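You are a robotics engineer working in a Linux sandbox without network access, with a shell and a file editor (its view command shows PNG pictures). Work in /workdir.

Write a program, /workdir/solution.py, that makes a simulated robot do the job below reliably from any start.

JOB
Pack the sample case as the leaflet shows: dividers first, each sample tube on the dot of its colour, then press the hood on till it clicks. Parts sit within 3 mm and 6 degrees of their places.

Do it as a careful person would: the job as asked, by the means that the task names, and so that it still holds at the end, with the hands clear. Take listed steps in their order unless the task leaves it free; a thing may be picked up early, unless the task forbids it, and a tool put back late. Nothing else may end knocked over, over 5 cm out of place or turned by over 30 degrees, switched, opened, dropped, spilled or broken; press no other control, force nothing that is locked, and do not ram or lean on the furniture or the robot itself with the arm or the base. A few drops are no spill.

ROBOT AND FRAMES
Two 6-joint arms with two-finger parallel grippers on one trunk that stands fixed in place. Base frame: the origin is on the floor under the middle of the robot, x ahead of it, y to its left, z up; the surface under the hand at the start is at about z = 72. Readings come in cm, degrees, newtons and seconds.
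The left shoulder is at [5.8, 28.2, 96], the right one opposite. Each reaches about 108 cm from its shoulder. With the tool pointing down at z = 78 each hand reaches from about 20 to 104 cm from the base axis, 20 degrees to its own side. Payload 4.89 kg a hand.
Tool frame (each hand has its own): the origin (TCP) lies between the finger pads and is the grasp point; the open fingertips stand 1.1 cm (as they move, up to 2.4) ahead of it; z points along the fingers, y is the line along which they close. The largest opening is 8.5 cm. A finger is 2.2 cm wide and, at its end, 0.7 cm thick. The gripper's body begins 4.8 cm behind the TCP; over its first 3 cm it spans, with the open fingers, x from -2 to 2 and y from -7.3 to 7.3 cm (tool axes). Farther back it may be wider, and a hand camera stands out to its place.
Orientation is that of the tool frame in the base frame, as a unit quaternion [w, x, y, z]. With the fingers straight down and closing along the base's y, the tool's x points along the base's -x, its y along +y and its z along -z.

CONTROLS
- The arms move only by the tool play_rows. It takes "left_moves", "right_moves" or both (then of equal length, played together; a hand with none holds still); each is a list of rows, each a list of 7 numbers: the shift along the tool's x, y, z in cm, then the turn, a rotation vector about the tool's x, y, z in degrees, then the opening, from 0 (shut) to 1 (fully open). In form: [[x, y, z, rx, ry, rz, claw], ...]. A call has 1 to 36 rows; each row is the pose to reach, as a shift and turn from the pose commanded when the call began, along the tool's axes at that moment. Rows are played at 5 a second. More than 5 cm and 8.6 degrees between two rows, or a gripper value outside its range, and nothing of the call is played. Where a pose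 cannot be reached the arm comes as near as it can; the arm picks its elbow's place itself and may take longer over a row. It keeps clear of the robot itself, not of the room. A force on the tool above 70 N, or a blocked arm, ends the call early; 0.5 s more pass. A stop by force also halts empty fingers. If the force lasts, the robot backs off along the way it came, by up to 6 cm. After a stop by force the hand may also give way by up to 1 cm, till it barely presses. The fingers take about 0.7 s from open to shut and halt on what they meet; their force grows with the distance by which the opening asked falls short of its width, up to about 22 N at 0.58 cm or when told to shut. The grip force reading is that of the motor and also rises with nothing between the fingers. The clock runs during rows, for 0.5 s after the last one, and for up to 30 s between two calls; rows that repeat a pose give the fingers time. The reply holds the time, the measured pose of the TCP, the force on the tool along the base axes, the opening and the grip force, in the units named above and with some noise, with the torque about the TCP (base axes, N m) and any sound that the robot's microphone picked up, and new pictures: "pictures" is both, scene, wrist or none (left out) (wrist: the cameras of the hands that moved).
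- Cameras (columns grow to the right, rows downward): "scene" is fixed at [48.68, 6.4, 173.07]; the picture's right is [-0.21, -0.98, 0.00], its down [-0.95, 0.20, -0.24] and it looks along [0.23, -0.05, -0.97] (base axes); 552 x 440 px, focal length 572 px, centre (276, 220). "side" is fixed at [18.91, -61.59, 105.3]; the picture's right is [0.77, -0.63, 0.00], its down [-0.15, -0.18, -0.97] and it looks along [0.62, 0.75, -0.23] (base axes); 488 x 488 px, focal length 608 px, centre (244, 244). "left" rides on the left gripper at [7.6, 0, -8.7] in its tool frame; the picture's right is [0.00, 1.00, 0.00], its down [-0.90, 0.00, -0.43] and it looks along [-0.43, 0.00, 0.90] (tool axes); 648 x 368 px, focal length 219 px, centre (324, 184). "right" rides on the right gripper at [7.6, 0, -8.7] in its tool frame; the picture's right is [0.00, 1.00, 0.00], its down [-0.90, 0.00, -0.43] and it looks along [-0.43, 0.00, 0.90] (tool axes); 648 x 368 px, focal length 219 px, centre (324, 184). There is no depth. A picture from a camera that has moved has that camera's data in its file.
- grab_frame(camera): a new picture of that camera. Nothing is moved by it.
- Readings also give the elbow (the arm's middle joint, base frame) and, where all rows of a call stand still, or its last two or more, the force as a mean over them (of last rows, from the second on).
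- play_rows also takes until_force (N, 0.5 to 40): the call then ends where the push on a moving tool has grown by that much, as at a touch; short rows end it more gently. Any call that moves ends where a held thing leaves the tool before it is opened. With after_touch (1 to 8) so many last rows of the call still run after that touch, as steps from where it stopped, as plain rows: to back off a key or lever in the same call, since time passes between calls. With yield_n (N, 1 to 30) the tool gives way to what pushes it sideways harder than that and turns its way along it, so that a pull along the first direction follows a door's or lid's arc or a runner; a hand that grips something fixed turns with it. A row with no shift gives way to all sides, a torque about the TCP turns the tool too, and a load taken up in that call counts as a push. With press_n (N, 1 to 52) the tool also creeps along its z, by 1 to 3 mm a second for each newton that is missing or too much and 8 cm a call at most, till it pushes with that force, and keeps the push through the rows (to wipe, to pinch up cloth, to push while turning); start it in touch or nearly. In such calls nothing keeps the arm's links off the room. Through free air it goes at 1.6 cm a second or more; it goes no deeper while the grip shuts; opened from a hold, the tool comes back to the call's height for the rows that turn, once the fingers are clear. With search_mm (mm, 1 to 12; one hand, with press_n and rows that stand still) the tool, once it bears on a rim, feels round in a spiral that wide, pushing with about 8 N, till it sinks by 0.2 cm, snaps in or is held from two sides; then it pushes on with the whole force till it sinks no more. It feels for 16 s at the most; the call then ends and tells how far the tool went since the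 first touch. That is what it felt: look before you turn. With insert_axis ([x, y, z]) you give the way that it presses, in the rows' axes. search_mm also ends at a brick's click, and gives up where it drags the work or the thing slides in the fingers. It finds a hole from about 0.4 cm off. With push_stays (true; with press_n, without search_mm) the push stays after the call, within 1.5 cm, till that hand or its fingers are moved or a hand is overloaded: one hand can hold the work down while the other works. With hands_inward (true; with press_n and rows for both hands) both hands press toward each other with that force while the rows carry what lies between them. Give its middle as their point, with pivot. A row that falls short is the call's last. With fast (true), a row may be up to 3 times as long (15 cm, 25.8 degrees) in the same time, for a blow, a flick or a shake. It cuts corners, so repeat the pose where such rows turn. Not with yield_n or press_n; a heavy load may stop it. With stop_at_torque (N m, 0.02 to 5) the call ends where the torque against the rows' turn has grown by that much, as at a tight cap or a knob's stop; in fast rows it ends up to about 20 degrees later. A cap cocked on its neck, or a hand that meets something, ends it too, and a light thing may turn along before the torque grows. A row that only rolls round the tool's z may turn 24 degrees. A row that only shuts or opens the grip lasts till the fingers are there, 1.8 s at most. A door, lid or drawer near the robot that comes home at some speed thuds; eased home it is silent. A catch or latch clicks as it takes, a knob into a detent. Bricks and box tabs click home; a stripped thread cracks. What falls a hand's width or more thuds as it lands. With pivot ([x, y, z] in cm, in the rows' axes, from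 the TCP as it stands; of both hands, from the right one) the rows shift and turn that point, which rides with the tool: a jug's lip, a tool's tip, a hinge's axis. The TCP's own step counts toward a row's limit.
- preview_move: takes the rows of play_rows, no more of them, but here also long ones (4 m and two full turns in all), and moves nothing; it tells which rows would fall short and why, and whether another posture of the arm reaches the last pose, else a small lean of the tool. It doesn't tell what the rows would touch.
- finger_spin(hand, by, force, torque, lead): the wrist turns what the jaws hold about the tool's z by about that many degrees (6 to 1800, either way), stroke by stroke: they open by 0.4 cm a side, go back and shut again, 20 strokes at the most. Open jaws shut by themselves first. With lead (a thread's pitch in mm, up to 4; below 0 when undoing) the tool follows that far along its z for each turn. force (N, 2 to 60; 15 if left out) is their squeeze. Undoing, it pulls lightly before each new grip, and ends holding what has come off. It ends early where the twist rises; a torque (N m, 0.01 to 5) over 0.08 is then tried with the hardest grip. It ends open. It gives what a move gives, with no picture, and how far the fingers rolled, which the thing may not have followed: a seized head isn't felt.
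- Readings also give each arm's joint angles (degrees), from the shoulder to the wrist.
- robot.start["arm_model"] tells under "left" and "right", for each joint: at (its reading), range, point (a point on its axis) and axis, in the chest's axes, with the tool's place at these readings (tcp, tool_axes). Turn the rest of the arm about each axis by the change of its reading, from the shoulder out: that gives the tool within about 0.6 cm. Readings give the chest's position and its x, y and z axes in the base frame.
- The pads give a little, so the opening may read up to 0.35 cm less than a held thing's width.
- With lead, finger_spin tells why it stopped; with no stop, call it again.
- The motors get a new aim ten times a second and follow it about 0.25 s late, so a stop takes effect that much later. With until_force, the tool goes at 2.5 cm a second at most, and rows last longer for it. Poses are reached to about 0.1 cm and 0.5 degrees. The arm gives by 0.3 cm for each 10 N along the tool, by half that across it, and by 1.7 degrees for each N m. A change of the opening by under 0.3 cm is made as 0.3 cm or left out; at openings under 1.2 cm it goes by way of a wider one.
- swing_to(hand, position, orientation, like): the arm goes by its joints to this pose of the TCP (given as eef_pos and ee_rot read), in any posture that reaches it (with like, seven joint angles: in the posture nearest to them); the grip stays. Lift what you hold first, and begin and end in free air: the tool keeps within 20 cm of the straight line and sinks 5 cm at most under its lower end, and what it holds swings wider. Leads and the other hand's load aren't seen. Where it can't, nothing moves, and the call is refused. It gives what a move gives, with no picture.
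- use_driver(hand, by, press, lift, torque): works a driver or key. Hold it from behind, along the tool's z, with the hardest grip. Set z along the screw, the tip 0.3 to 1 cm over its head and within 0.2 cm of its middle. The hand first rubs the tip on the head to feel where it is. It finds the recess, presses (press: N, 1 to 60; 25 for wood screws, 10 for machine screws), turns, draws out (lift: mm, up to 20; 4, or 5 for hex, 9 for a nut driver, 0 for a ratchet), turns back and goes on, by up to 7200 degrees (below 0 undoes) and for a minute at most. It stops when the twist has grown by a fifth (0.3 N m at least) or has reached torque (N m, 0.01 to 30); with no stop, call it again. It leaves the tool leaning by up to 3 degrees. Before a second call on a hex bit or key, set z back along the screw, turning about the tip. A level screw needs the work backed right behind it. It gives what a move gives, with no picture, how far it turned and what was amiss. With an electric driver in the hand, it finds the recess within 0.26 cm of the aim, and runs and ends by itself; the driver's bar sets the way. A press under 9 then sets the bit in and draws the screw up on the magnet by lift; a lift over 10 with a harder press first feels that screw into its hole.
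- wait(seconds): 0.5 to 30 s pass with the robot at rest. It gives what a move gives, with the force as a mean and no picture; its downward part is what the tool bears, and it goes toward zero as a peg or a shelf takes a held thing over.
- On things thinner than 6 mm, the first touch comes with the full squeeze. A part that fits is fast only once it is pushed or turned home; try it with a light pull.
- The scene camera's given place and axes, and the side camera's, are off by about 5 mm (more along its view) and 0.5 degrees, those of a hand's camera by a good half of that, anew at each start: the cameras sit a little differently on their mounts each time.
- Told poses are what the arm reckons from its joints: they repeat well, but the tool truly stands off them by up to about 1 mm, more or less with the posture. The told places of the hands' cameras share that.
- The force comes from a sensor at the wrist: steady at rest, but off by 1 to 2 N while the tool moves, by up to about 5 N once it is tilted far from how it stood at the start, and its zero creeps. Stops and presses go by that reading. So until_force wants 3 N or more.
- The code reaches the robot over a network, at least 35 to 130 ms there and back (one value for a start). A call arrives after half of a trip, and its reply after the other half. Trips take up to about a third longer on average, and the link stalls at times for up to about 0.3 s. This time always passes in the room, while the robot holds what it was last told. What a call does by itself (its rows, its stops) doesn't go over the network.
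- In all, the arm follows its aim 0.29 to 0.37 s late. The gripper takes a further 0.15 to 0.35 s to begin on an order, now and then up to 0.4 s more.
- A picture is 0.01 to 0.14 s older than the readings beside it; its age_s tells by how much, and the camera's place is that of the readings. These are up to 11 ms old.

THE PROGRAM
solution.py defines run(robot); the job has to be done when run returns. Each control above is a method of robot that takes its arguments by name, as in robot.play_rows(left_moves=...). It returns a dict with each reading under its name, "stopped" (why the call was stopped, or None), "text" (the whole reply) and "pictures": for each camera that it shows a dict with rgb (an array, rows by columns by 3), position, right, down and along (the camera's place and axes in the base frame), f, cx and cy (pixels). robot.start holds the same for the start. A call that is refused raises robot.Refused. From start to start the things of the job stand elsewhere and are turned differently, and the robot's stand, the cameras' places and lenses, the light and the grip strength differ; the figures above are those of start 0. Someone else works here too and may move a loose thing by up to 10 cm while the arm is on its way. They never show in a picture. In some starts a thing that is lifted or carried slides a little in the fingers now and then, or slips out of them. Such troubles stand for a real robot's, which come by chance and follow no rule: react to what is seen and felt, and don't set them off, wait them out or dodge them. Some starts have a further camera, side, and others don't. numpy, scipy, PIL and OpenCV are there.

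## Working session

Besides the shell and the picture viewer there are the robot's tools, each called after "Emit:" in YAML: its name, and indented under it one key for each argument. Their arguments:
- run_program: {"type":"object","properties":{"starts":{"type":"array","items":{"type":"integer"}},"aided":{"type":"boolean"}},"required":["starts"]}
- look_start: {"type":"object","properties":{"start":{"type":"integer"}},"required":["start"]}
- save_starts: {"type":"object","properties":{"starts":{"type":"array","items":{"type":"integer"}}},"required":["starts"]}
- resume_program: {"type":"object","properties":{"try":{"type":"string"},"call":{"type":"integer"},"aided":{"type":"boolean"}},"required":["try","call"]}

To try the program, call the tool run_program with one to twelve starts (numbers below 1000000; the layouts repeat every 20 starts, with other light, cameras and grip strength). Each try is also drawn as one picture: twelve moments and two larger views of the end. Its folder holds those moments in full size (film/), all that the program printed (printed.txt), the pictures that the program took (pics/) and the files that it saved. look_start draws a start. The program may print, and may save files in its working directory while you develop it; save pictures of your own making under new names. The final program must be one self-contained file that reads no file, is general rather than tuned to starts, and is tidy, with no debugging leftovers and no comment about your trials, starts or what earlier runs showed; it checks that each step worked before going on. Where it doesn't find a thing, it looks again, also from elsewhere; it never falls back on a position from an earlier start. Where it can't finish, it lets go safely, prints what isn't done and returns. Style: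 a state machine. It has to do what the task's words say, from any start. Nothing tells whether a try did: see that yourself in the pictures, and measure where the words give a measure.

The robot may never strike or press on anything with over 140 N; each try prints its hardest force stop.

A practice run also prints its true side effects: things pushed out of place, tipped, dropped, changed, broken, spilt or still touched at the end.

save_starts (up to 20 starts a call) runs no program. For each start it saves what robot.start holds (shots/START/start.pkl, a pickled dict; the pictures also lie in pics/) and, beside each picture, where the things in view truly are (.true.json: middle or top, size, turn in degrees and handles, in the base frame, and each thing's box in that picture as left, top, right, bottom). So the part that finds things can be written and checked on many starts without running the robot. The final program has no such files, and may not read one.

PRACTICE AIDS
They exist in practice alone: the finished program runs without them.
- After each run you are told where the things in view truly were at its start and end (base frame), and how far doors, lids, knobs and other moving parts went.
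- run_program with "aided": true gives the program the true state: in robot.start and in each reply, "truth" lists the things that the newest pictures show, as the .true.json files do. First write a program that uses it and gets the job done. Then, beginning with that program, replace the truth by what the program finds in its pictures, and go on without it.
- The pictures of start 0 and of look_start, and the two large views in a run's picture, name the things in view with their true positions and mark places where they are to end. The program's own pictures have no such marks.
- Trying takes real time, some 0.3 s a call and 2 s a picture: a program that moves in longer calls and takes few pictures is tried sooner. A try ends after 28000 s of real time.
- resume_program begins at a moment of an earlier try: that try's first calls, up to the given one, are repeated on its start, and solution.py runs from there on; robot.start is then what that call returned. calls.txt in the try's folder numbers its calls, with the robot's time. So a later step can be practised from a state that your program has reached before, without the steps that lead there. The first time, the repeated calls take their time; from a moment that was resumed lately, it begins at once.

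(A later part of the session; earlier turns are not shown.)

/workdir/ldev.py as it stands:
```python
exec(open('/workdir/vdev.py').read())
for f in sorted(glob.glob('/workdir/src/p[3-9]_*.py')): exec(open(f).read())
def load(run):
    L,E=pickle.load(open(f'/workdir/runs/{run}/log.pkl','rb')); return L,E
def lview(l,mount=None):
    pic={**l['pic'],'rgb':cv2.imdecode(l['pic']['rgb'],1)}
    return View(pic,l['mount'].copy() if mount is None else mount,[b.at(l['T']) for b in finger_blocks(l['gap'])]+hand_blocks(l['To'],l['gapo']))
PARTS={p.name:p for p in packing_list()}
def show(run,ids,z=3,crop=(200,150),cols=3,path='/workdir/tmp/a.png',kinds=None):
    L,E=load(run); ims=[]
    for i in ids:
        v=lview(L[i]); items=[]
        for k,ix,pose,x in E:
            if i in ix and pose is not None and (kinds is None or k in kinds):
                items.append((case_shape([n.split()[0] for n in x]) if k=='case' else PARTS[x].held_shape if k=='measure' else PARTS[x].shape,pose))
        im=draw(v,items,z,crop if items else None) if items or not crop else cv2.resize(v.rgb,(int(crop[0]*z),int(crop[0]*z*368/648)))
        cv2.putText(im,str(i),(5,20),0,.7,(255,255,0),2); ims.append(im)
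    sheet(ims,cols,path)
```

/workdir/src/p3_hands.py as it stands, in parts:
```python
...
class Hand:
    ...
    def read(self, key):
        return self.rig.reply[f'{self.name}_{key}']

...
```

```bash
cd /workdir && head -70 $(ls -d runs/* | tail -1)/notes.txt | grep -v 'find.*\[16, 17, 18, 19\] True' | cut -c1-200
```

```text
CALIBRATE   #0 t=0
  mounts [-0.18  0.27 -0.34  0.12 -0.43  0.31] [0. 0. 0. 0. 0. 0.] 0.92+0.64 0.93+0.92 0.89+0.88 0.91+0.85 0.91+0.82 0.93+0.94 0.97+0.94 [(np.float64(0.89), 'err[-0.04 -0.11  0.01] tilt 0.0/0')]
CALIBRATE   #9 t=25
  mounts [-0.18  0.27 -0.34  0.12 -0.43  0.31] [-0.39  0.21  0.09  0.03  0.05  0.33] 0.97+0.94 0.95+0.73 0.96+0.92 0.96+0.91 0.92+0.90 0.94+0.90 0.99+0.90 0.99+0.92 [(np.float64(0.93), 'err[ 0.06  0.0
SURVEY   #18 t=54
  case [16, 17, 18, 19] 0.01 .79+.69 err[ 0.05  0.03 -0.01] tilt 0.0/0
CHOOSE   #23 t=69
LOCATE long divider  #23 t=69
  find long divider [20, 21] True .99+.79 1.00+.98 err[0.08 0.07 0.05] tilt 0.5/0
PICK long divider right #26 t=86
   #28 r [ 55.77 -16.24  78.92] F [0.2, -0.1, 0.9] T [0.02, 0.03, 0.02] gap 1.77  []
  refine long divider [22] True 1.00+.95 err[0.11 0.09 0.02] tilt 0.6/0
   #30 r [ 55.8  -16.18  75.89] F [0.7, -0.4, 0.4] T [0.06, 0.11, 0.02] gap 1.77  []
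CARRY long divider right #31 t=97
  case [23] 0.02 .95+.76 err[ 0.04  0.04 -0.01] tilt 0.0/0
INSERT long divider right #33 t=102
   #35 r [63.17 -0.54 79.16] F [0.1, -0.3, 0.4] T [0.03, 0.01, 0.01] gap 0.27  []
  case [24, 25] 0.06 .85+.64 err[-0.01  0.05 -0.01] tilt 0.0/0
  measure [24, 25] 0.89+0.42 0.88+0.42 slid [-0.07 -0.02  0.02  0.07  0.08 -0.06] off seat [-0.04 -0.09  3.32  0.08 -0.08 -0.37] err[-0.02  0.1   0.01] tilt 0.1/0
   #39 r [63.07 -0.45 77.95] F [0.3, -0.2, 0.4] T [0.02, 0.0, 0.0] gap 0.33  []
   #40 r [63.08 -0.55 75.88] F [0.4, -0.6, 1.3] T [0.02, 0.01, 0.03] gap 0.27 stopped in row 8 (right hand): the force on the tool changed by as muc []
CHECK long divider right #42 t=121
  case [26, 27] 0.05 .90+.74 err[-0.01  0.1  -0.01] tilt 0.0/0
  refine long divider [26, 27] True .90+.87 err[-0.01 -0.05  0.3 ] tilt 1.7/0
TROUBLE it does not sit right
> check long divider: it does not sit right
RECOVER long divider right #44 t=122
SURVEY long divider right #44 t=122
  case [28, 29, 30, 31] 0.06 .78+.60 err[ 0.    0.15 -0.01] tilt 0.0/0
  find long divider [28, 29, 30, 31] False .79+.49 .51+-.08 
  find first short divider [28, 29, 30, 31] True .79+.49 .93+.51 .57+-.07 err[0.04 0.16 0.38] tilt 2.7/0
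  find second short divider [28, 29, 30, 31] True .79+.49 .59+-.07 .83+.59 err[0.03 0.1  0.32] tilt 2.9/0
  find third short divider [28, 29, 30, 31] True .79+.49 .57+-.07 .84+.63 err[-0.31  0.08  0.3 ] tilt 2.0/0
  find black tube [28, 29, 30, 31] True .78+.59 err[-0.16 -0.09  0.22] tilt 1.0/0
  find red tube [28, 29, 30, 31] True .80+.45 err[-0.02 -0.01  0.12] tilt 0.6/0
  find yellow tube [28, 29, 30, 31] True .84+.49 err[-0.   -0.1   0.21] tilt 3.0/0
  find blue tube [28, 29, 30, 31] True .86+.61 err[-0.18 -0.12  0.23] tilt 1.2/0
  find purple tube [28, 29, 30, 31] True .72+.48 err[-0.03 -0.01  0.13] tilt 0.7/0
  find orange tube [28, 29, 30, 31] True .80+.83 err[-0.11 -0.01  0.21] tilt 2.0/0
  find green tube [28, 29, 30, 31] True .83+.58 err[-0.1   0.06  0.05] tilt 2.2/0
  find white tube [28, 29, 30, 31] True .75+.65 .19+.45 .23+.43 err[-0.03 -0.14  0.25] tilt 0.2/0
  find hood [28, 29, 30, 31] True .71+.72 .70+.72 .70+.71 .69+.72 err[-0.14 -0.02 -0.12] tilt 0.4/0
CHOOSE long divider right #50 t=139
LOCATE long divider right #50 t=139
  find long divider [32, 33] False .17+-.31 
  find long divider [33] False .17+-.18 .34+.01 .33+.05 
SEEK long divider right #53 t=153
TROUBLE it is nowhere in sight
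> seek long divider: it is nowhere in sight
RECOVER long divider right #53 t=153
FINISH long divider right #53 t=153
> Not done: long divider, first short divider, second short divider, third short divider, black tube, red tube, yellow tube, blue tube, purple tube, orange tube, green tube, white tube, hood
```

```bash
cd /workdir && python -c "
exec(open('ldev.py').read()); show('010_start2',range(24,28),3.4,(260,200),2)"
```

```text
(no output)
```

View /workdir/tmp/a.png

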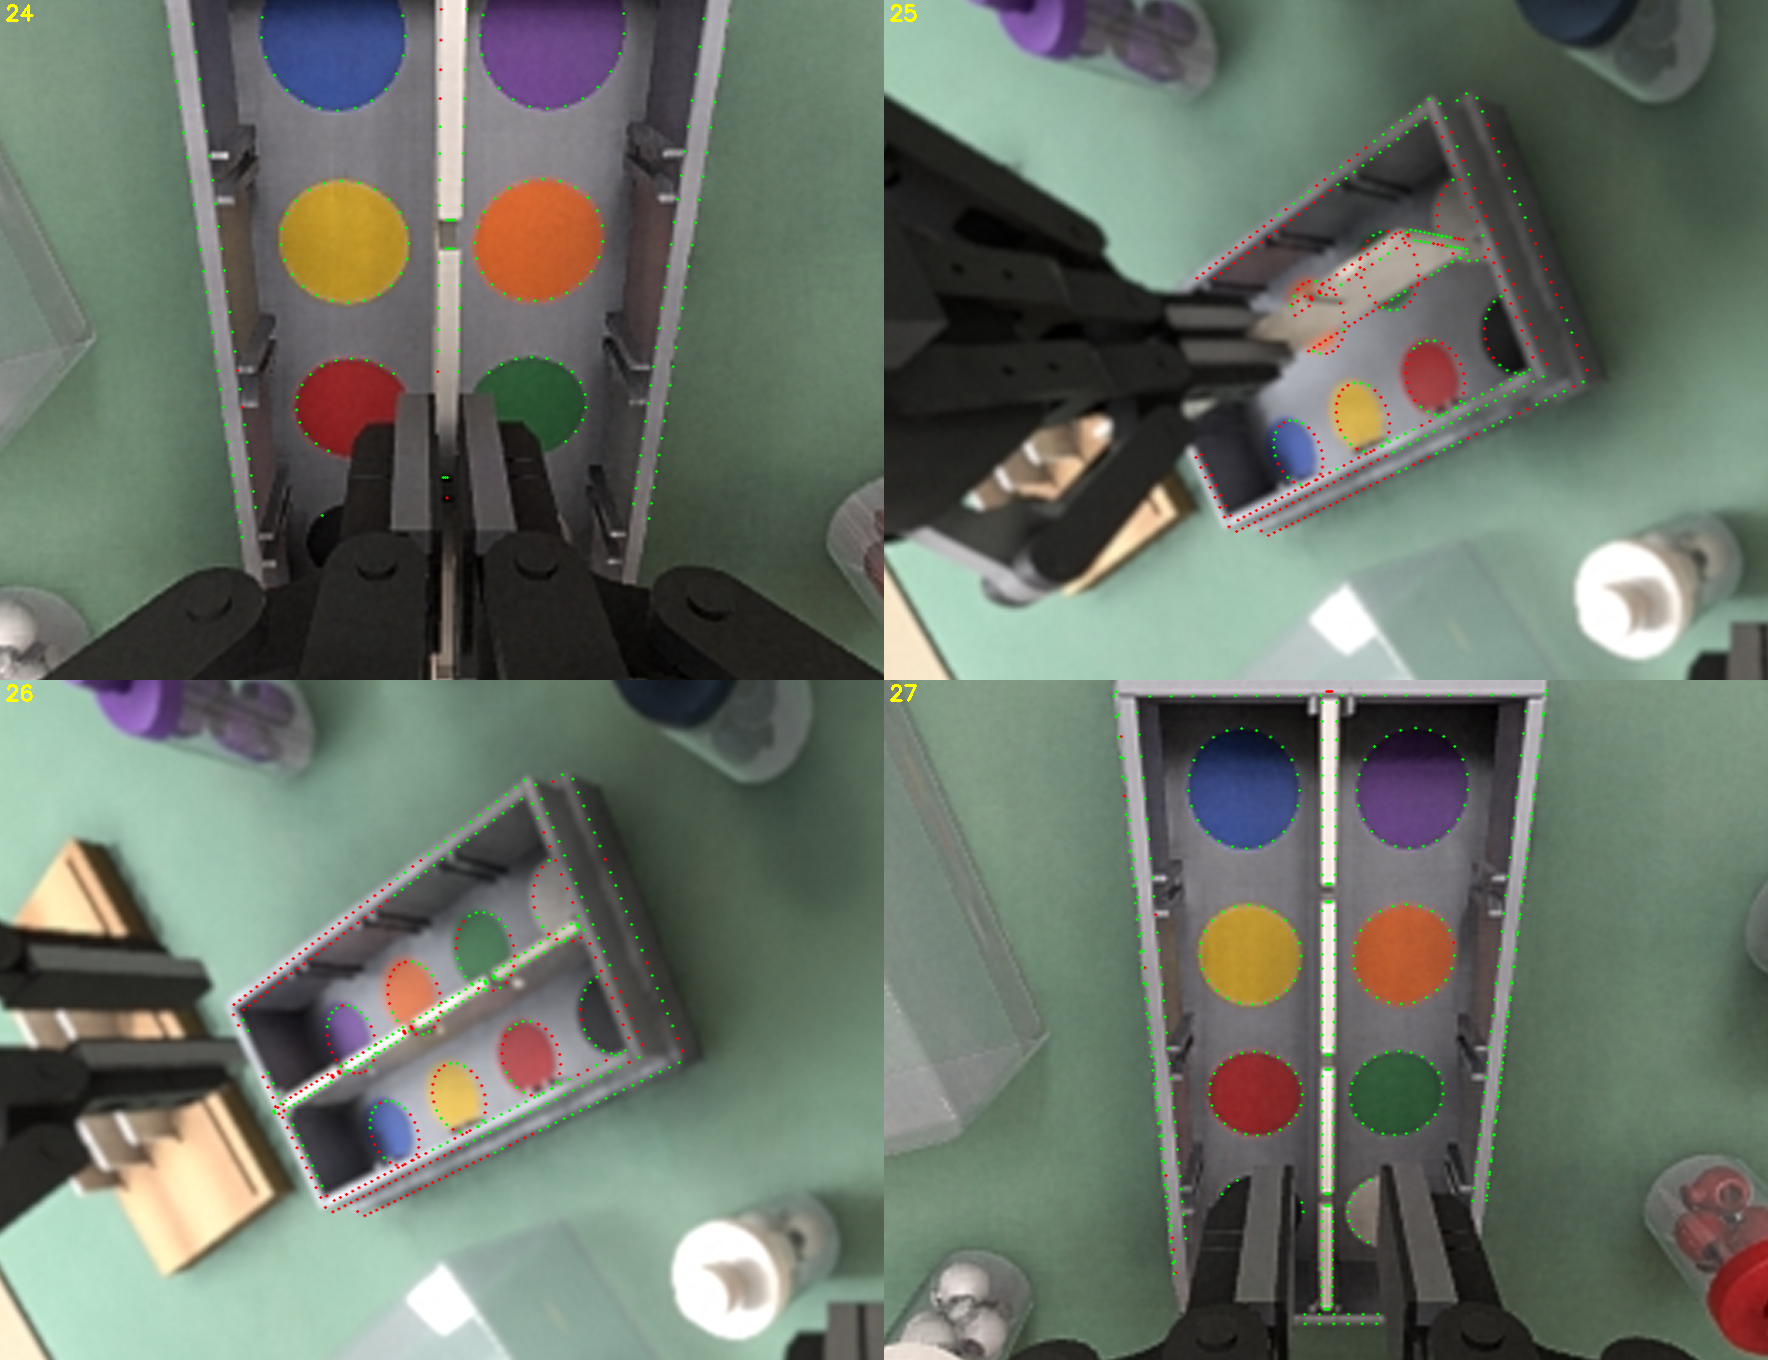

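```bash
cd /workdir && ls && wc -l src/*
```

```text
ba0.py
ba1.py
ba2.py
build.py
colstat.py
dev.py
fitdims.py
ldev.py
lib0.py
pics
proto_core.py
proto_run.py
runs
shots
solution.py
src
start0
summ.py
t_start.py
t_tubes.py
tmp
vdev.py
  101 src/harness.py
   97 src/p0_head.py
  230 src/p1_shapes.py
  286 src/p2_vision.py
  160 src/p3_hands.py
  109 src/p4_parts.py
  106 src/p5_world.py
  310 src/p6_job.py
 1399 total
```

```bash
cd /workdir && cat src/p0_head.py src/p1_shapes.py
```

```text
"""Pack the sample case: dividers, each tube on the dot of its colour, then the hood.

The things are found with the two hand cameras by fitting their shapes to the pictures.
A state machine takes them in the leaflet's order and checks each one before it goes on.
Lengths are in cm, angles in degrees, forces in N; a pose is a 4 x 4 matrix.
"""
import itertools
from enum import Enum, auto
from functools import cached_property
from typing import NamedTuple

import cv2
import numpy as np
from numpy.linalg import inv, norm
from scipy.ndimage import gaussian_filter1d
from scipy.spatial.transform import Rotation

TABLE = 72.0
UP = np.array([0.0, 0.0, 1.0])


# ---------------------------------------------------------------- poses

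def move(x=0.0, y=0.0, z=0.0):
    pose = np.eye(4)
    pose[:3, 3] = x, y, z
    return pose


def turn(axis, degrees):
    pose = np.eye(4)
    pose[:3, :3] = Rotation.from_euler(axis, degrees, degrees=True).as_matrix()
    return pose


def flat(x, y, yaw, z=TABLE):
    return move(x, y, z) @ turn('z', yaw)


def step(values):
    """The pose of a shift and a rotation vector (six values), or the poses of many."""
    values = np.asarray(values, float)
    pose = np.tile(np.eye(4), values.shape[:-1] + (1, 1))
    pose[..., :3, :3] = Rotation.from_rotvec(values[..., 3:], degrees=True).as_matrix()
    pose[..., :3, 3] = values[..., :3]
    return pose


def between(first, second):
    """The shift and rotation vector that lead from one pose to another, in the first one's axes."""
    change = inv(first) @ second
    return np.r_[change[:3, 3], Rotation.from_matrix(change[:3, :3]).as_rotvec(degrees=True)]


def apply(pose, points):
    return np.asarray(points, float) @ pose[:3, :3].T + pose[:3, 3]


def place(pose):
    return pose[:3, 3]


def placed(pose, point):
    """The same orientation at another place."""
    return move(*(np.asarray(point) - place(pose))) @ pose


def nearest(poses, pose):
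    """Of several poses, the one that is turned least against a given one."""
    return max(poses, key=lambda other: (other[:3, :3] * pose[:3, :3]).sum())


def bearing(vector):
    return np.degrees(np.arctan2(vector[1], vector[0]))


def tilt(pose):
    return np.degrees(np.arccos(np.clip(pose[2, 2], -1, 1)))


def wrap(angle, period=360):
    return (angle + period / 2) % period - period / 2


def unit(vectors):
    return vectors / (norm(vectors, axis=-1, keepdims=True) + 1e-12)


def grid(*axes):
    return np.array(list(itertools.product(*axes)), float)


def circle(count):
    angles = np.arange(count) * 2 * np.pi / count
    return np.c_[np.cos(angles), np.sin(angles), np.zeros(count)]


# ---------------------------------------------------------------- shapes

CORNERS = grid((-1, 1), (-1, 1), (-1, 1))


class Block:
    """A box, for what hides things and for what the hands must stay clear of."""

    def __init__(self, pose, half):
        self.pose, self.half = pose, np.asarray(half, float)

    @classmethod
    def spanning(cls, xs, ys, zs):
        ends = np.sort([xs, ys, zs], axis=1)
        return cls(move(*ends.mean(1)), np.diff(ends)[:, 0] / 2)

    def at(self, pose):
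        return Block(pose @ self.pose, self.half)

    def corners(self):
        return apply(self.pose, CORNERS * self.half)

    def hides(self, points, eye):
        back = inv(self.pose)
        start = apply(back, points)
        way = unit(apply(back, eye) - start) + 1e-9
        sides = np.stack([(-self.half - start) / way, (self.half - start) / way])
        enter, leave = sides.min(0).max(1), sides.max(0).min(1)
        return leave > np.maximum(enter, 0) + 0.12

    def gap(self, other):
        """The room between two boxes along the best separating axis; below 0 they overlap."""
        mine, theirs = self.pose[:3, :3].T, other.pose[:3, :3].T
        across = np.cross(mine[:, None], theirs[None]).reshape(9, 3)
        axes = np.vstack([mine, theirs, unit(across[norm(across, axis=1) > 0.05])])
        reach = abs(axes @ mine.T) @ self.half + abs(axes @ theirs.T) @ other.half
        return (abs(axes @ (place(other.pose) - place(self.pose))) - reach).max()


class Shape:
    """A thing's edges, its painted spots and its bulk, in its own frame (origin at its foot).

    An edge point has the normals of the two faces that meet there, and a sign: 1 where the
    first face looks lighter than what lies beyond the edge, 0 where that isn't known.
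    A spot with a negative weight lies beside the thing and should not have the paint.
    """

    def __init__(self):
        self.edges = np.zeros((0, 10))
        self.spots = []
        self.blocks = []
        self.flanks = []

    def edges_from(self, eye):
        """The edges, with the outlines that the round parts have from that point."""
        edges = [self.edges]
        distance = np.hypot(*eye[:2])
        for radius, low, high in self.flanks:
            if distance > 2.5 * radius:
                for s in (-1, 1):
                    side = turn('z', bearing(eye) + s * np.degrees(np.arccos(radius / distance)))[:3, 0]
                    face = unit(np.cross(UP, side)) * -s
                    edges += [[*(radius * side + z * UP), *face, *side, 0] for z in np.arange(low, high, 0.25)]
        return np.vstack(edges)

    def edge(self, points, face, side, sign=0):
        columns = np.broadcast_arrays(np.atleast_2d(points), face, side)
        self.edges = np.vstack([self.edges, np.c_[(*columns, np.full(len(columns[0]), sign))]])

    def line(self, first, last, face, side, sign=0, spacing=0.4):
        count = max(3, int(norm(np.subtract(last, first)) / spacing))
        self.edge(np.linspace(first, last, count), face, side, sign)

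    def frame(self, x, y, z, face=1, side=1, sign=0, trim=0.3):
        """A level rectangle; face -1 is an underside, side -1 an opening."""
        for s in (-1, 1):
            self.line((trim - x, s * y, z), (x - trim, s * y, z), face * UP, (0, s * side, 0), sign)
            self.line((s * x, trim - y, z), (s * x, y - trim, z), face * UP, (s * side, 0, 0), sign)

    def ring(self, centre, radius, count, face=1):
        self.edge(circle(count) * radius + centre, face * UP, circle(count))

    def paint(self, name, points, weight):
        self.spots.append((name, np.atleast_2d(points).astype(float), weight))

    def box(self, xs, ys, zs):
        self.blocks.append(Block.spanning(xs, ys, zs))

    def barrel(self, radius, zs):
        for angle in range(0, 180, 45):
            piece = Block.spanning((-0.93 * radius, 0.93 * radius), (-0.38 * radius, 0.38 * radius), zs)
            self.blocks.append(piece.at(turn('z', angle)))

    def include(self, other, pose, weight=1.0):
        """Take in the paint and the bulk of a thing that sits in this one."""
        self.spots += [(name, apply(pose, points), weight * w) for name, points, w in other.spots if w > 0]
        self.blocks += [block.at(pose) for block in other.blocks]


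PITCH = 4.2
FLOOR = 0.5
RIM = 3.1
LEDGE = 1.6
DOTS = {colour: ((i % 4 - 1.5) * PITCH, (0.5 - i // 4) * PITCH) for i, colour in enumerate(
    ('black', 'red', 'yellow', 'blue', 'white', 'green', 'orange', 'purple'))}
LONG, SHORT, THICK, HIGH = 8.2, 4.0, 0.15, 2.5
RACK_TOP = 1.2
RACK_SLOTS = (4.5, 1.5, -1.5, -4.5)
TUBE_RADIUS, KNOB_RADIUS, CAP_FOOT, CAP_TOP, KNOB_TOP = 1.79, 0.8, 4.52, 5.16, 6.55
HOOD_HALF, HOOD_TOP, HANDLE_HALF, HANDLE_TOP = (9.0, 4.8), 6.4, (3.5, 0.6), 8.2


def case_shape(covered=()):
    """The empty case, without the dots of the colours that are covered."""
    shape = Shape()
    shape.frame(8.64, 4.44, RIM, sign=1)
    shape.frame(8.26, 4.06, RIM, side=-1, sign=1)
    shape.frame(9.05, 4.85, LEDGE, sign=1)
    for s in (-1, 1):
        shape.box((-8.64, 8.64), (s * 4.06, s * 4.44), (0, RIM))
        shape.box((s * 8.26, s * 8.64), (-4.44, 4.44), (0, RIM))
    shape.box((-9.05, 9.05), (-4.85, 4.85), (0, FLOOR))
    for colour, (x, y) in DOTS.items():
        if colour not in covered:
            shape.ring((x, y, FLOOR + 0.03), 1.385, 24)
            shape.paint('soot' if colour == 'black' else colour, circle(4) * 0.75 + (x, y, FLOOR), 1)
    shape.paint('mat', grid((-7, -2.5, 2.5, 7), (-4.1, 0, 4.1), [2.5]), -2)
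    shape.paint('mat', np.vstack([grid((-7, 0, 7), (-5.8, 5.8), [1.5]), grid((-10, 10), (-3, 3), [1.5])]), 1)
    return shape


def divider_shape(half):
    shape = Shape()
    if half == LONG:
        ends = [-half, -PITCH - 0.2, -PITCH + 0.2, -0.2, 0.2, PITCH - 0.2, PITCH + 0.2, half]
    else:
        ends = [-half, half]
    for first, last in zip(ends[::2], ends[1::2]):
        for s in (-1, 1):
            shape.line((first + 0.2, s * THICK, HIGH), (last - 0.2, s * THICK, HIGH), UP, (0, s, 0), 1, 0.3)
        for x, s in ((first, -1), (last, 1)):
            shape.edge(grid([x], np.linspace(-0.05, 0.05, 4), [HIGH]), UP, (s, 0, 0), 1)
    shape.box((-half, half), (-THICK, THICK), (0, HIGH))
    shape.paint('white', grid(np.linspace(0.3 - half, half - 0.3, 8), [0], [HIGH - 0.05]), 1)
    shape.paint('white', grid((-half - 0.4, half + 0.4), [0], [HIGH]), -0.3)
    return shape


def plate_shape(half):
    """A divider that is free all round, so that the outline of its faces shows."""
    shape = Shape()
    for s in (-1, 1):
        face, y = (0, s, 0), s * THICK
        for z, side in ((0, -UP), (HIGH, UP)):
            shape.line((0.2 - half, y, z), (half - 0.2, y, z), face, side, 0, 0.3)
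        for end in (-1, 1):
            shape.line((end * half, y, 0.2), (end * half, y, HIGH - 0.2), face, (end, 0, 0), 0, 0.15)
    shape.box((-half, half), (-THICK, THICK), (0, HIGH))
    along = np.linspace(0.4 - half, half - 0.4, 6)
    shape.paint('white', grid(along, [0], (0.4, HIGH / 2, HIGH - 0.4)), 2)
    shape.paint('white', np.vstack([grid(along, [0], (-0.6, HIGH + 0.6)),
                                    grid((-half - 0.6, half + 0.6), [0], (0.5, 1.0, 1.5, 2.0))]), -1)
    return shape


def rack_shape():
    shape = Shape()
    shape.frame(8.8, 5.5, RACK_TOP)
    shape.box((-8.8, 8.8), (-5.5, 5.5), (0, RACK_TOP))
    shape.paint('wood', grid((-8.2, -6, 6, 8.2), (-4.9, -3, 0, 3), [RACK_TOP]), 3)
    shape.paint('wood', np.vstack([grid((-7, 0, 7), (-6.3, 6.3), [RACK_TOP]),
                                   grid((-9.6, 9.6), (-4, 0, 4), [RACK_TOP])]), -2)
    return shape


def tube_shape(colour, lying=False):
    """A tube; a lying one is taken to have its x upward."""
    shape = Shape()
    shape.ring(0 * UP, TUBE_RADIUS, 24, face=-1)
    shape.ring(CAP_FOOT * UP, TUBE_RADIUS, 36, face=-1)
    shape.ring(CAP_TOP * UP, TUBE_RADIUS, 36)
    shape.ring(KNOB_TOP * UP, KNOB_RADIUS, 20)
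    shape.flanks = [(TUBE_RADIUS, 0.4, CAP_TOP - 0.1), (KNOB_RADIUS, CAP_TOP + 0.2, KNOB_TOP - 0.15)]
    shape.barrel(TUBE_RADIUS, (0, CAP_TOP))
    shape.barrel(KNOB_RADIUS, (CAP_TOP, KNOB_TOP))
    shape.paint(colour, np.vstack([circle(10) * 1.45 + (0, 0, 4.85), circle(4) * 0.45 + (0, 0, 6.1)]), 1)
    if lying:
        beside = np.vstack([grid([0], (-1.6, 1.6), [6.4]), grid([0], (-2.4, 2.4), [4.8]), [(0, 0, 7.4)]])
        shape.paint(colour, beside, -0.7)
        shape.paint('mat', grid([0], (-0.8, 0.8), (1, 2, 3)), -0.5)
    else:
        shape.paint(colour, circle(12) * 2.4 + (0, 0, 5.0), -0.7)
    return shape


def hood_shape():
    shape = Shape()
    shape.frame(*HOOD_HALF, HOOD_TOP, trim=0.6)
    shape.frame(*HANDLE_HALF, HANDLE_TOP, trim=0.25)
    (x, y), (u, v) = HOOD_HALF, HANDLE_HALF
    shape.box((-x, x), (-y, y), (0, HOOD_TOP))
    shape.box((-u, u), (-v, v), (HOOD_TOP, HANDLE_TOP))
    shape.paint('haze', grid((-8.3, -6, -2, 2, 6, 8.3), (-4.1, -2, 2, 4.1), [HOOD_TOP]), 1)
    shape.paint('haze', np.vstack([grid((-7, -2.5, 2.5, 7), (-5.7, 5.7), [HOOD_TOP]),
                                   grid((-9.9, 9.9), (-3, 0, 3), [HOOD_TOP])]), -0.7)
    return shape


def fingertip(gap):
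    """How far the fingertips stand ahead of the TCP: the fingers swing on links."""
    return np.sqrt(5.715 ** 2 - (gap / 2 - 0.48) ** 2) - 3.29


def finger_blocks(gap):
    """The fingers with their links, and the palm, in the tool frame."""
    tip, y = fingertip(gap), gap / 2
    blocks = [Block.spanning((-2, 2), (-4.3, 4.3), (-8, -4.8))]
    for s in (-1, 1):
        blocks += [Block.spanning((-1.1, 1.1), (s * y, s * (y + 0.75)), (tip - 3.8, tip)),
                   Block.spanning((-0.9, 0.9), (s * y, s * (y + 1.45)), (tip - 4.0, tip - 1.2)),
                   Block.spanning((-1.5, 1.5), (s * y, s * (y + 2.3)), (tip - 5.8, tip - 4.0)),
                   Block.spanning((-1.5, 1.5), (s * y, s * (y + 3.2)), (-8, tip - 5.0))]
    return blocks


WRIST = [Block.spanning((-4.2, 4.2), (-4.2, 4.2), (-18, -8)),
         Block.spanning((-6, 6), (-6, 6), (-30, -18)),
         Block.spanning((3, 10), (-2, 2), (-13, -7))]
```

```bash
cd /workdir && cat src/p2_vision.py
```

```text
# ---------------------------------------------------------------- pictures

# Hue, range of saturation, tolerance and range of lightness, all against the green mat.
PAINTS = {
    'red': (-24, 0.6, 1.8, 0.05, -3, 3),
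    'orange': (-57, 0.62, 1.8, 0.04, -3, 3),
    'yellow': (-81, 0.62, 1.8, 0.04, -3, 3),
    'green': (-172, 0.43, 1.0, 0.04, -3, 3),
    'blue': (117, 0.58, 1.4, 0.03, -3, 3),
    'purple': (51, 0.36, 0.9, 0.04, -3, 3),
    'black': (124, 0.2, 0.42, 0.03, -3, -0.05),
    'soot': (114, 0.03, 0.2, 0.06, -3, -0.3),
    'white': (-50, 0.0, 0.08, 0.06, 0.1, 3),
    'grey': (118, 0.03, 0.1, 0.045, -0.9, 0.4),
    'haze': (150, 0.06, 0.11, 0.035, 0.05, 1.0),
    'wood': (-60, 0.27, 0.55, 0.04, -1, 3),
    'mat': (180, 0.2, 0.26, 0.025, -3, 3),
}
MAT_GREEN = 0.22
RANDOM = np.random.default_rng(0)


class View:
    """A hand camera's picture. `mount` is the camera's error of place, filled in by calibration."""

    def __init__(self, picture, mount, blocks=()):
        self.rgb = picture['rgb']
        self.told = move(*picture['position'])
        self.told[:3, :3] = np.transpose([picture['right'], picture['down'], picture['along']])
        self.focus = picture['f']
        self.centre = np.array([picture['cx'], picture['cy']]) - 0.5
        self.mount, self.blocks = mount, blocks
        self.maps = {}

    def camera(self):
        return self.told @ step(self.mount)

    def project(self, points, camera=None):
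        local = apply(inv(self.camera() if camera is None else camera), points)
        return local[..., :2] / np.maximum(local[..., 2:], 0.5) * self.focus + self.centre

    def lookup(self, layer, pixels):
        u = np.clip(pixels[..., 0] + 0.5, 0, layer.shape[1] - 1).astype(np.intp)
        v = np.clip(pixels[..., 1] + 0.5, 0, layer.shape[0] - 1).astype(np.intp)
        return layer[v, u]

    @cached_property
    def clear(self):
        """Where the picture isn't taken up by the grippers."""
        mask = np.zeros(self.rgb.shape[:2], np.uint8)
        mask[3:-3, 3:-3] = 1
        for block in self.blocks:
            corners = np.clip(self.project(block.corners()), -1e4, 1e4).round().astype(np.int32)
            cv2.fillConvexPoly(mask, cv2.convexHull(corners), 0)
        return mask > 0

    @cached_property
    def tones(self):
        """Lightness and two colour differences, balanced on the mat."""
        r, g, b = cv2.split(np.log(cv2.GaussianBlur(self.rgb.astype(np.float32), (0, 0), 0.7) + 10))
        tones = np.dstack([(r + g + b) / 3, r - g, b - (r + g) / 2])
        sample = tones[::3, ::3][self.clear[::3, ::3]]
        counts, reds, blues = np.histogram2d(*sample[:, 1:].T, bins=(30, 40), range=((-0.8, -0.1), (-0.45, 0.5)))
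        i, j = np.unravel_index(cv2.GaussianBlur(counts, (0, 0), 1.5).argmax(), counts.shape)
        mat = np.array([0, reds[i], blues[j]])
        for _ in range(2):
            mat = np.median(sample[np.argsort(norm(sample[:, 1:] - mat[1:], axis=1))[:len(sample) // 5]], axis=0)
        return tones - (mat + (0, MAT_GREEN, 0)).astype(np.float32)

    def paint(self, name):
        """How well each pixel matches a paint, from 0 to 1."""
        if name not in self.maps:
            hue, weak, strong, tolerance, dark, light = PAINTS[name]
            cos, sin = float(np.cos(np.radians(hue))), float(np.sin(np.radians(hue)))
            level, a, b = cv2.split(self.tones)
            along, across = a * cos + b * sin, b * cos - a * sin
            nearest = np.clip(along, weak, strong)
            off = ((along - nearest) ** 2 + across ** 2) / (tolerance + 0.11 * nearest) ** 2
            off += ((level - np.clip(level, dark, light)) / 0.15) ** 2
            self.maps[name] = np.where(self.clear, np.exp(-off / 2), 0)
        return self.maps[name]

    @cached_property
    def channels(self):
        """Red, green, blue and their least, which tells white and grey from colours."""
        return np.dstack([self.rgb, self.rgb.min(2)]).astype(np.float32)

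    @cached_property
    def slopes(self):
        smooth = np.log(cv2.GaussianBlur(self.channels, (0, 0), 1.1) + 20)
        return np.stack(np.gradient(smooth, axis=(1, 0)), axis=-1)

    def outline(self, shape, pose, others=()):
        """The edge points in sight: the points, their pixels, their outward normals and signs."""
        eye = apply(inv(pose), place(self.camera()))
        points, face, side, sign = np.split(shape.edges_from(eye), [3, 6, 9], axis=1)
        sight = unit(eye - points)
        front, flank = (face * sight).sum(1), (side * sight).sum(1)
        pixels = self.project(apply(pose, points))
        along = self.project(apply(pose, points + 0.05 * np.cross(face, side))) - pixels
        normals = unit(along[:, ::-1] * (1, -1))
        outward = self.project(apply(pose, points + 0.05 * side)) - pixels
        normals *= np.sign((normals * outward).sum(1))[:, None]
        seen = (np.maximum(front, flank) > 0.03) & (norm(along, axis=1) > 0.06)
        for offset in (-1.5, 1.5):
            seen &= self.lookup(self.clear, pixels + offset * normals)
        for block in shape.blocks + [block.at(inv(pose)) for block in others]:
            seen[seen] = ~block.hides(points[seen], eye)
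        return points[seen], pixels[seen], normals[seen], (sign[:, 0] * (front > 0.2))[seen]

    def trace(self, pixels, normals, signs, reach):
        """Look across each edge point for the step in the picture: how far off, and how strong."""
        offsets = np.arange(-reach - 2, reach + 2.01, 0.25)
        profile = 0
        for aside in (-0.8, 0, 0.8):
            start = pixels + aside * normals[:, ::-1] * (1, -1)
            at = (start[:, None] + offsets[:, None] * normals[:, None]).astype(np.float32)
            profile = profile + cv2.remap(self.channels, at, None, cv2.INTER_CUBIC) / 3
        slope = 4 * gaussian_filter1d(profile, 2.4, axis=1, order=1)
        strength = np.where(signs[:, None] > 0, -slope[..., 3], norm(slope[..., :3], axis=2) / 1.7)
        strength /= profile[..., :3].mean((1, 2))[:, None] + 30
        before, here, after = strength[:, 7:-9], strength[:, 8:-8], strength[:, 9:-7]
        peaks = np.where((here >= before) & (here > after), here, 0)
        pick = np.arange(len(pixels)), (peaks * np.exp(-(offsets[8:-8] / reach) ** 2)).argmax(1)
        fine = 0.5 * (before - after)[pick] / np.minimum((before - 2 * here + after)[pick], -1e-9)
        return offsets[8:-8][pick[1]] + 0.25 * np.clip(fine, -1, 1), peaks[pick]


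def paint_match(shape, poses, views):
    """How well the shape's spots match the pictures at each of the poses; 1 is a full match."""
    points = np.vstack([points for _, points, _ in shape.spots])
    points = np.c_[points, np.ones(len(points))].T.astype(np.float32)
    parts = np.cumsum([0] + [len(points) for _, points, _ in shape.spots])
    full = sum(max(weight, 0) for _, _, weight in shape.spots)
    scores = []
    for batch in np.array_split(poses, 1 + len(poses) // 4000):
        score, seen = 0, 0
        for view in views:
            local = (inv(view.camera())[:3] @ batch).astype(np.float32) @ points
            pixels = local[:, :2] * (view.focus / np.maximum(local[:, 2:], 0.5))
            pixels = pixels.transpose(0, 2, 1) + view.centre.astype(np.float32)
            clear = view.lookup(view.clear, pixels)
            for (name, _, weight), first, last in zip(shape.spots, parts, parts[1:]):
                match = view.lookup(view.paint(name), pixels[:, first:last]).mean(1)
                share = clear[:, first:last].mean(1)
                score = score + weight * (match if weight > 0 else match + 0.3 * (1 - share))
                seen = seen + max(weight, 0) * share
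        scores.append(score / (0.75 * np.maximum(seen, full) + 0.25 * full * len(views)))
    return np.concatenate(scores)


def edge_match(outlines, poses, views):
    score, count = 0, 20
    for view, (points, _, normals, signs) in zip(views, outlines):
        spots = points @ poses[:, :3, :3].transpose(0, 2, 1) + poses[:, None, :3, 3]
        slopes = view.lookup(view.slopes, view.project(spots))
        slope = slopes[..., 0] * normals[:, :1] + slopes[..., 1] * normals[:, 1:]
        strength = np.where(signs > 0, -slope[..., 3], norm(slope[..., :3], axis=2) / 1.7)
        score = score + (strength / (abs(strength) + 0.05)).sum(1)
        count += len(points)
    return score / count


def climb(shape, pose, views, spread, others=(), rounds=(1, 0.7, 0.45, 0.25, 0.15)):
    """Improve a rough pose by trying many around it."""
    for shrink in rounds:
        outlines = [view.outline(shape, pose, others) for view in views]
        outlines = [[values[::2] for values in outline] for outline in outlines]
        tries = RANDOM.normal(size=(220, 6)) * spread * shrink
        tries[0] = 0
        poses = pose @ step(tries)
        scores = paint_match(shape, poses, views) + 1.5 * edge_match(outlines, poses, views)
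        pose = pose @ step(tries[np.argsort(-scores)[:4]].mean(0))
    return pose


def edge_marks(shape, pose, views, reach, others=()):
    """For each view, the shape's points, where their edges lie in the picture, and weighted normals."""
    marks = []
    for view in views:
        points, pixels, normals, signs = view.outline(shape, pose, others)
        if len(points):
            offset, strength = view.trace(pixels, normals, signs, reach)
            weight = np.sqrt(np.clip((strength - 0.012) / 0.06, 0, 1))
            marks.append((view, points, pixels + offset[:, None] * normals, normals * weight[:, None]))
    return marks


def agreement(shape, pose, views, others=()):
    """The share of the shape's edges that the pictures bear out, each picture given a little slack."""
    agree, count = 0, 0
    slack = grid(*[np.linspace(-1.2, 1.2, 7)] * 2)
    for view in views:
        points, pixels, normals, signs = view.outline(shape, pose, others)
        if len(points):
            offset, strength = view.trace(pixels, normals, signs, 2.5)
            agree += ((abs(offset - slack @ normals.T) < 0.8) & (strength > 0.015)).sum(1).max()
            count += len(points)
    return agree / max(count, 30)


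def misfit(marks, pose, cameras):
    """How many pixels each of the shape's points lies beside its edge in the picture."""
    return np.concatenate([((view.project(apply(pose, points), camera) - pixels) * normals).sum(1)
                           for (view, points, pixels, normals), camera in zip(marks, cameras)] + [[]])


def solve(errors_at, values, softness, pull, rounds=4):
    """Least squares that discounts errors beyond `softness` and pulls the values toward zero."""
    units = np.eye(len(values))
    for _ in range(rounds):
        errors = errors_at(values)
        slopes = np.array([errors_at(values + 1e-3 * axis) - errors for axis in units]) / 1e-3
        weighted = slopes / (1 + (errors / softness) ** 2)
        values = values - np.linalg.solve(weighted @ slopes.T + pull * units, weighted @ errors + pull * values)
    return values


def fit(shape, pose, views, spread, others=()):
    """Lay the shape's edges on those in the pictures; `spread` tells how freely it may shift and turn."""
    scale = np.diag(spread)[np.flatnonzero(spread)]
    values = np.zeros(len(scale))
    for reach, softness in ((3, 1.5), (2, 0.6), (1.5, 0.4)):
        marks = edge_marks(shape, pose @ step(values @ scale), views, reach, others)
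        cameras = [view.camera() for view, *_ in marks]
        values = solve(lambda v: misfit(marks, pose @ step(v @ scale), cameras), values, softness, 1.0)
    return pose @ step(values @ scale)


class Sighting:
    """A pose of a thing, with how well its edges and its paint agree with the pictures."""

    def __init__(self, shape, pose, views, spread, others=()):
        self.pose = fit(shape, pose, views, spread, others)
        self.edges = agreement(shape, self.pose, views, others)
        self.paint = paint_match(shape, self.pose[None], views)[0]
        self.score = self.edges + self.paint


def search(shape, seeds, views, spread, others=(), count=3):
    """The sightings of a shape near the best of the seed poses, the best first."""
    scores = paint_match(shape, seeds, views)
    middle = np.mean([points.mean(0) for _, points, weight in shape.spots if weight > 0], axis=0)
    places = seeds[:, :3, :3] @ middle + seeds[:, :3, 3]
    least, found = 0.55 * scores.max(), []
    while len(found) < count and scores.max() >= max(least, 0.05):
        best = scores.argmax()
        pose = climb(shape, seeds[best], views, spread, others)
        found.append(Sighting(shape, pose, views, spread, others))
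        alike = (seeds[:, :3, :3] * seeds[best, :3, :3]).sum((1, 2)) > 2.6
        scores[(norm(places - places[best], axis=1) < 1.8) & alike] = -1
    return sorted(found, key=lambda sighting: -sighting.score)


def seeds_around(centre, radius, spacing, yaws, z=TABLE):
    """Level poses on a grid around a point."""
    ticks = np.arange(-(radius // spacing), radius // spacing + 1) * spacing
    spots = np.stack(np.meshgrid(ticks, ticks), axis=-1).reshape(-1, 2)
    spots = spots[norm(spots, axis=1) <= radius] + centre[:2]
    poses = np.repeat(np.array([flat(0, 0, yaw, z) for yaw in yaws], np.float32), len(spots), axis=0)
    poses[:, :2, 3] = np.tile(spots, (len(yaws), 1))
    return poses


def calibrate(shape, poses, views):
    """Find a camera's error of place from pictures of one thing, given its seeming pose in each.

    Gives the thing's true pose and the share of its edges that agree in the worst picture.
    """
    mount = views[0].mount
    scale = np.array([0.5, 0.5, 0.5, 0.6, 0.6, 0.6])
    start = flat(*place(poses[0])[:2], bearing(poses[0][:, 0]))
    values = np.r_[mount / scale, np.zeros(4)]

    def thing(v):
        return start @ step([v[6], v[7], 0.1 * v[8], 0, 0, 3 * v[9]])

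    for softness in (2.0, 0.4, 0.25):
        marks = [mark for pose, view in zip(poses, views) for mark in edge_marks(shape, pose, [view], 1.5)]
        values = solve(lambda v: misfit(marks, thing(v), [view.told @ step(v[:6] * scale) for view, *_ in marks]),
                       values, softness, 0.5, rounds=8)
        mount[:] = values[:6] * scale
        poses = [thing(values)] * len(views)
    return poses[0], min(agreement(shape, poses[0], [view]) for view in views)
```

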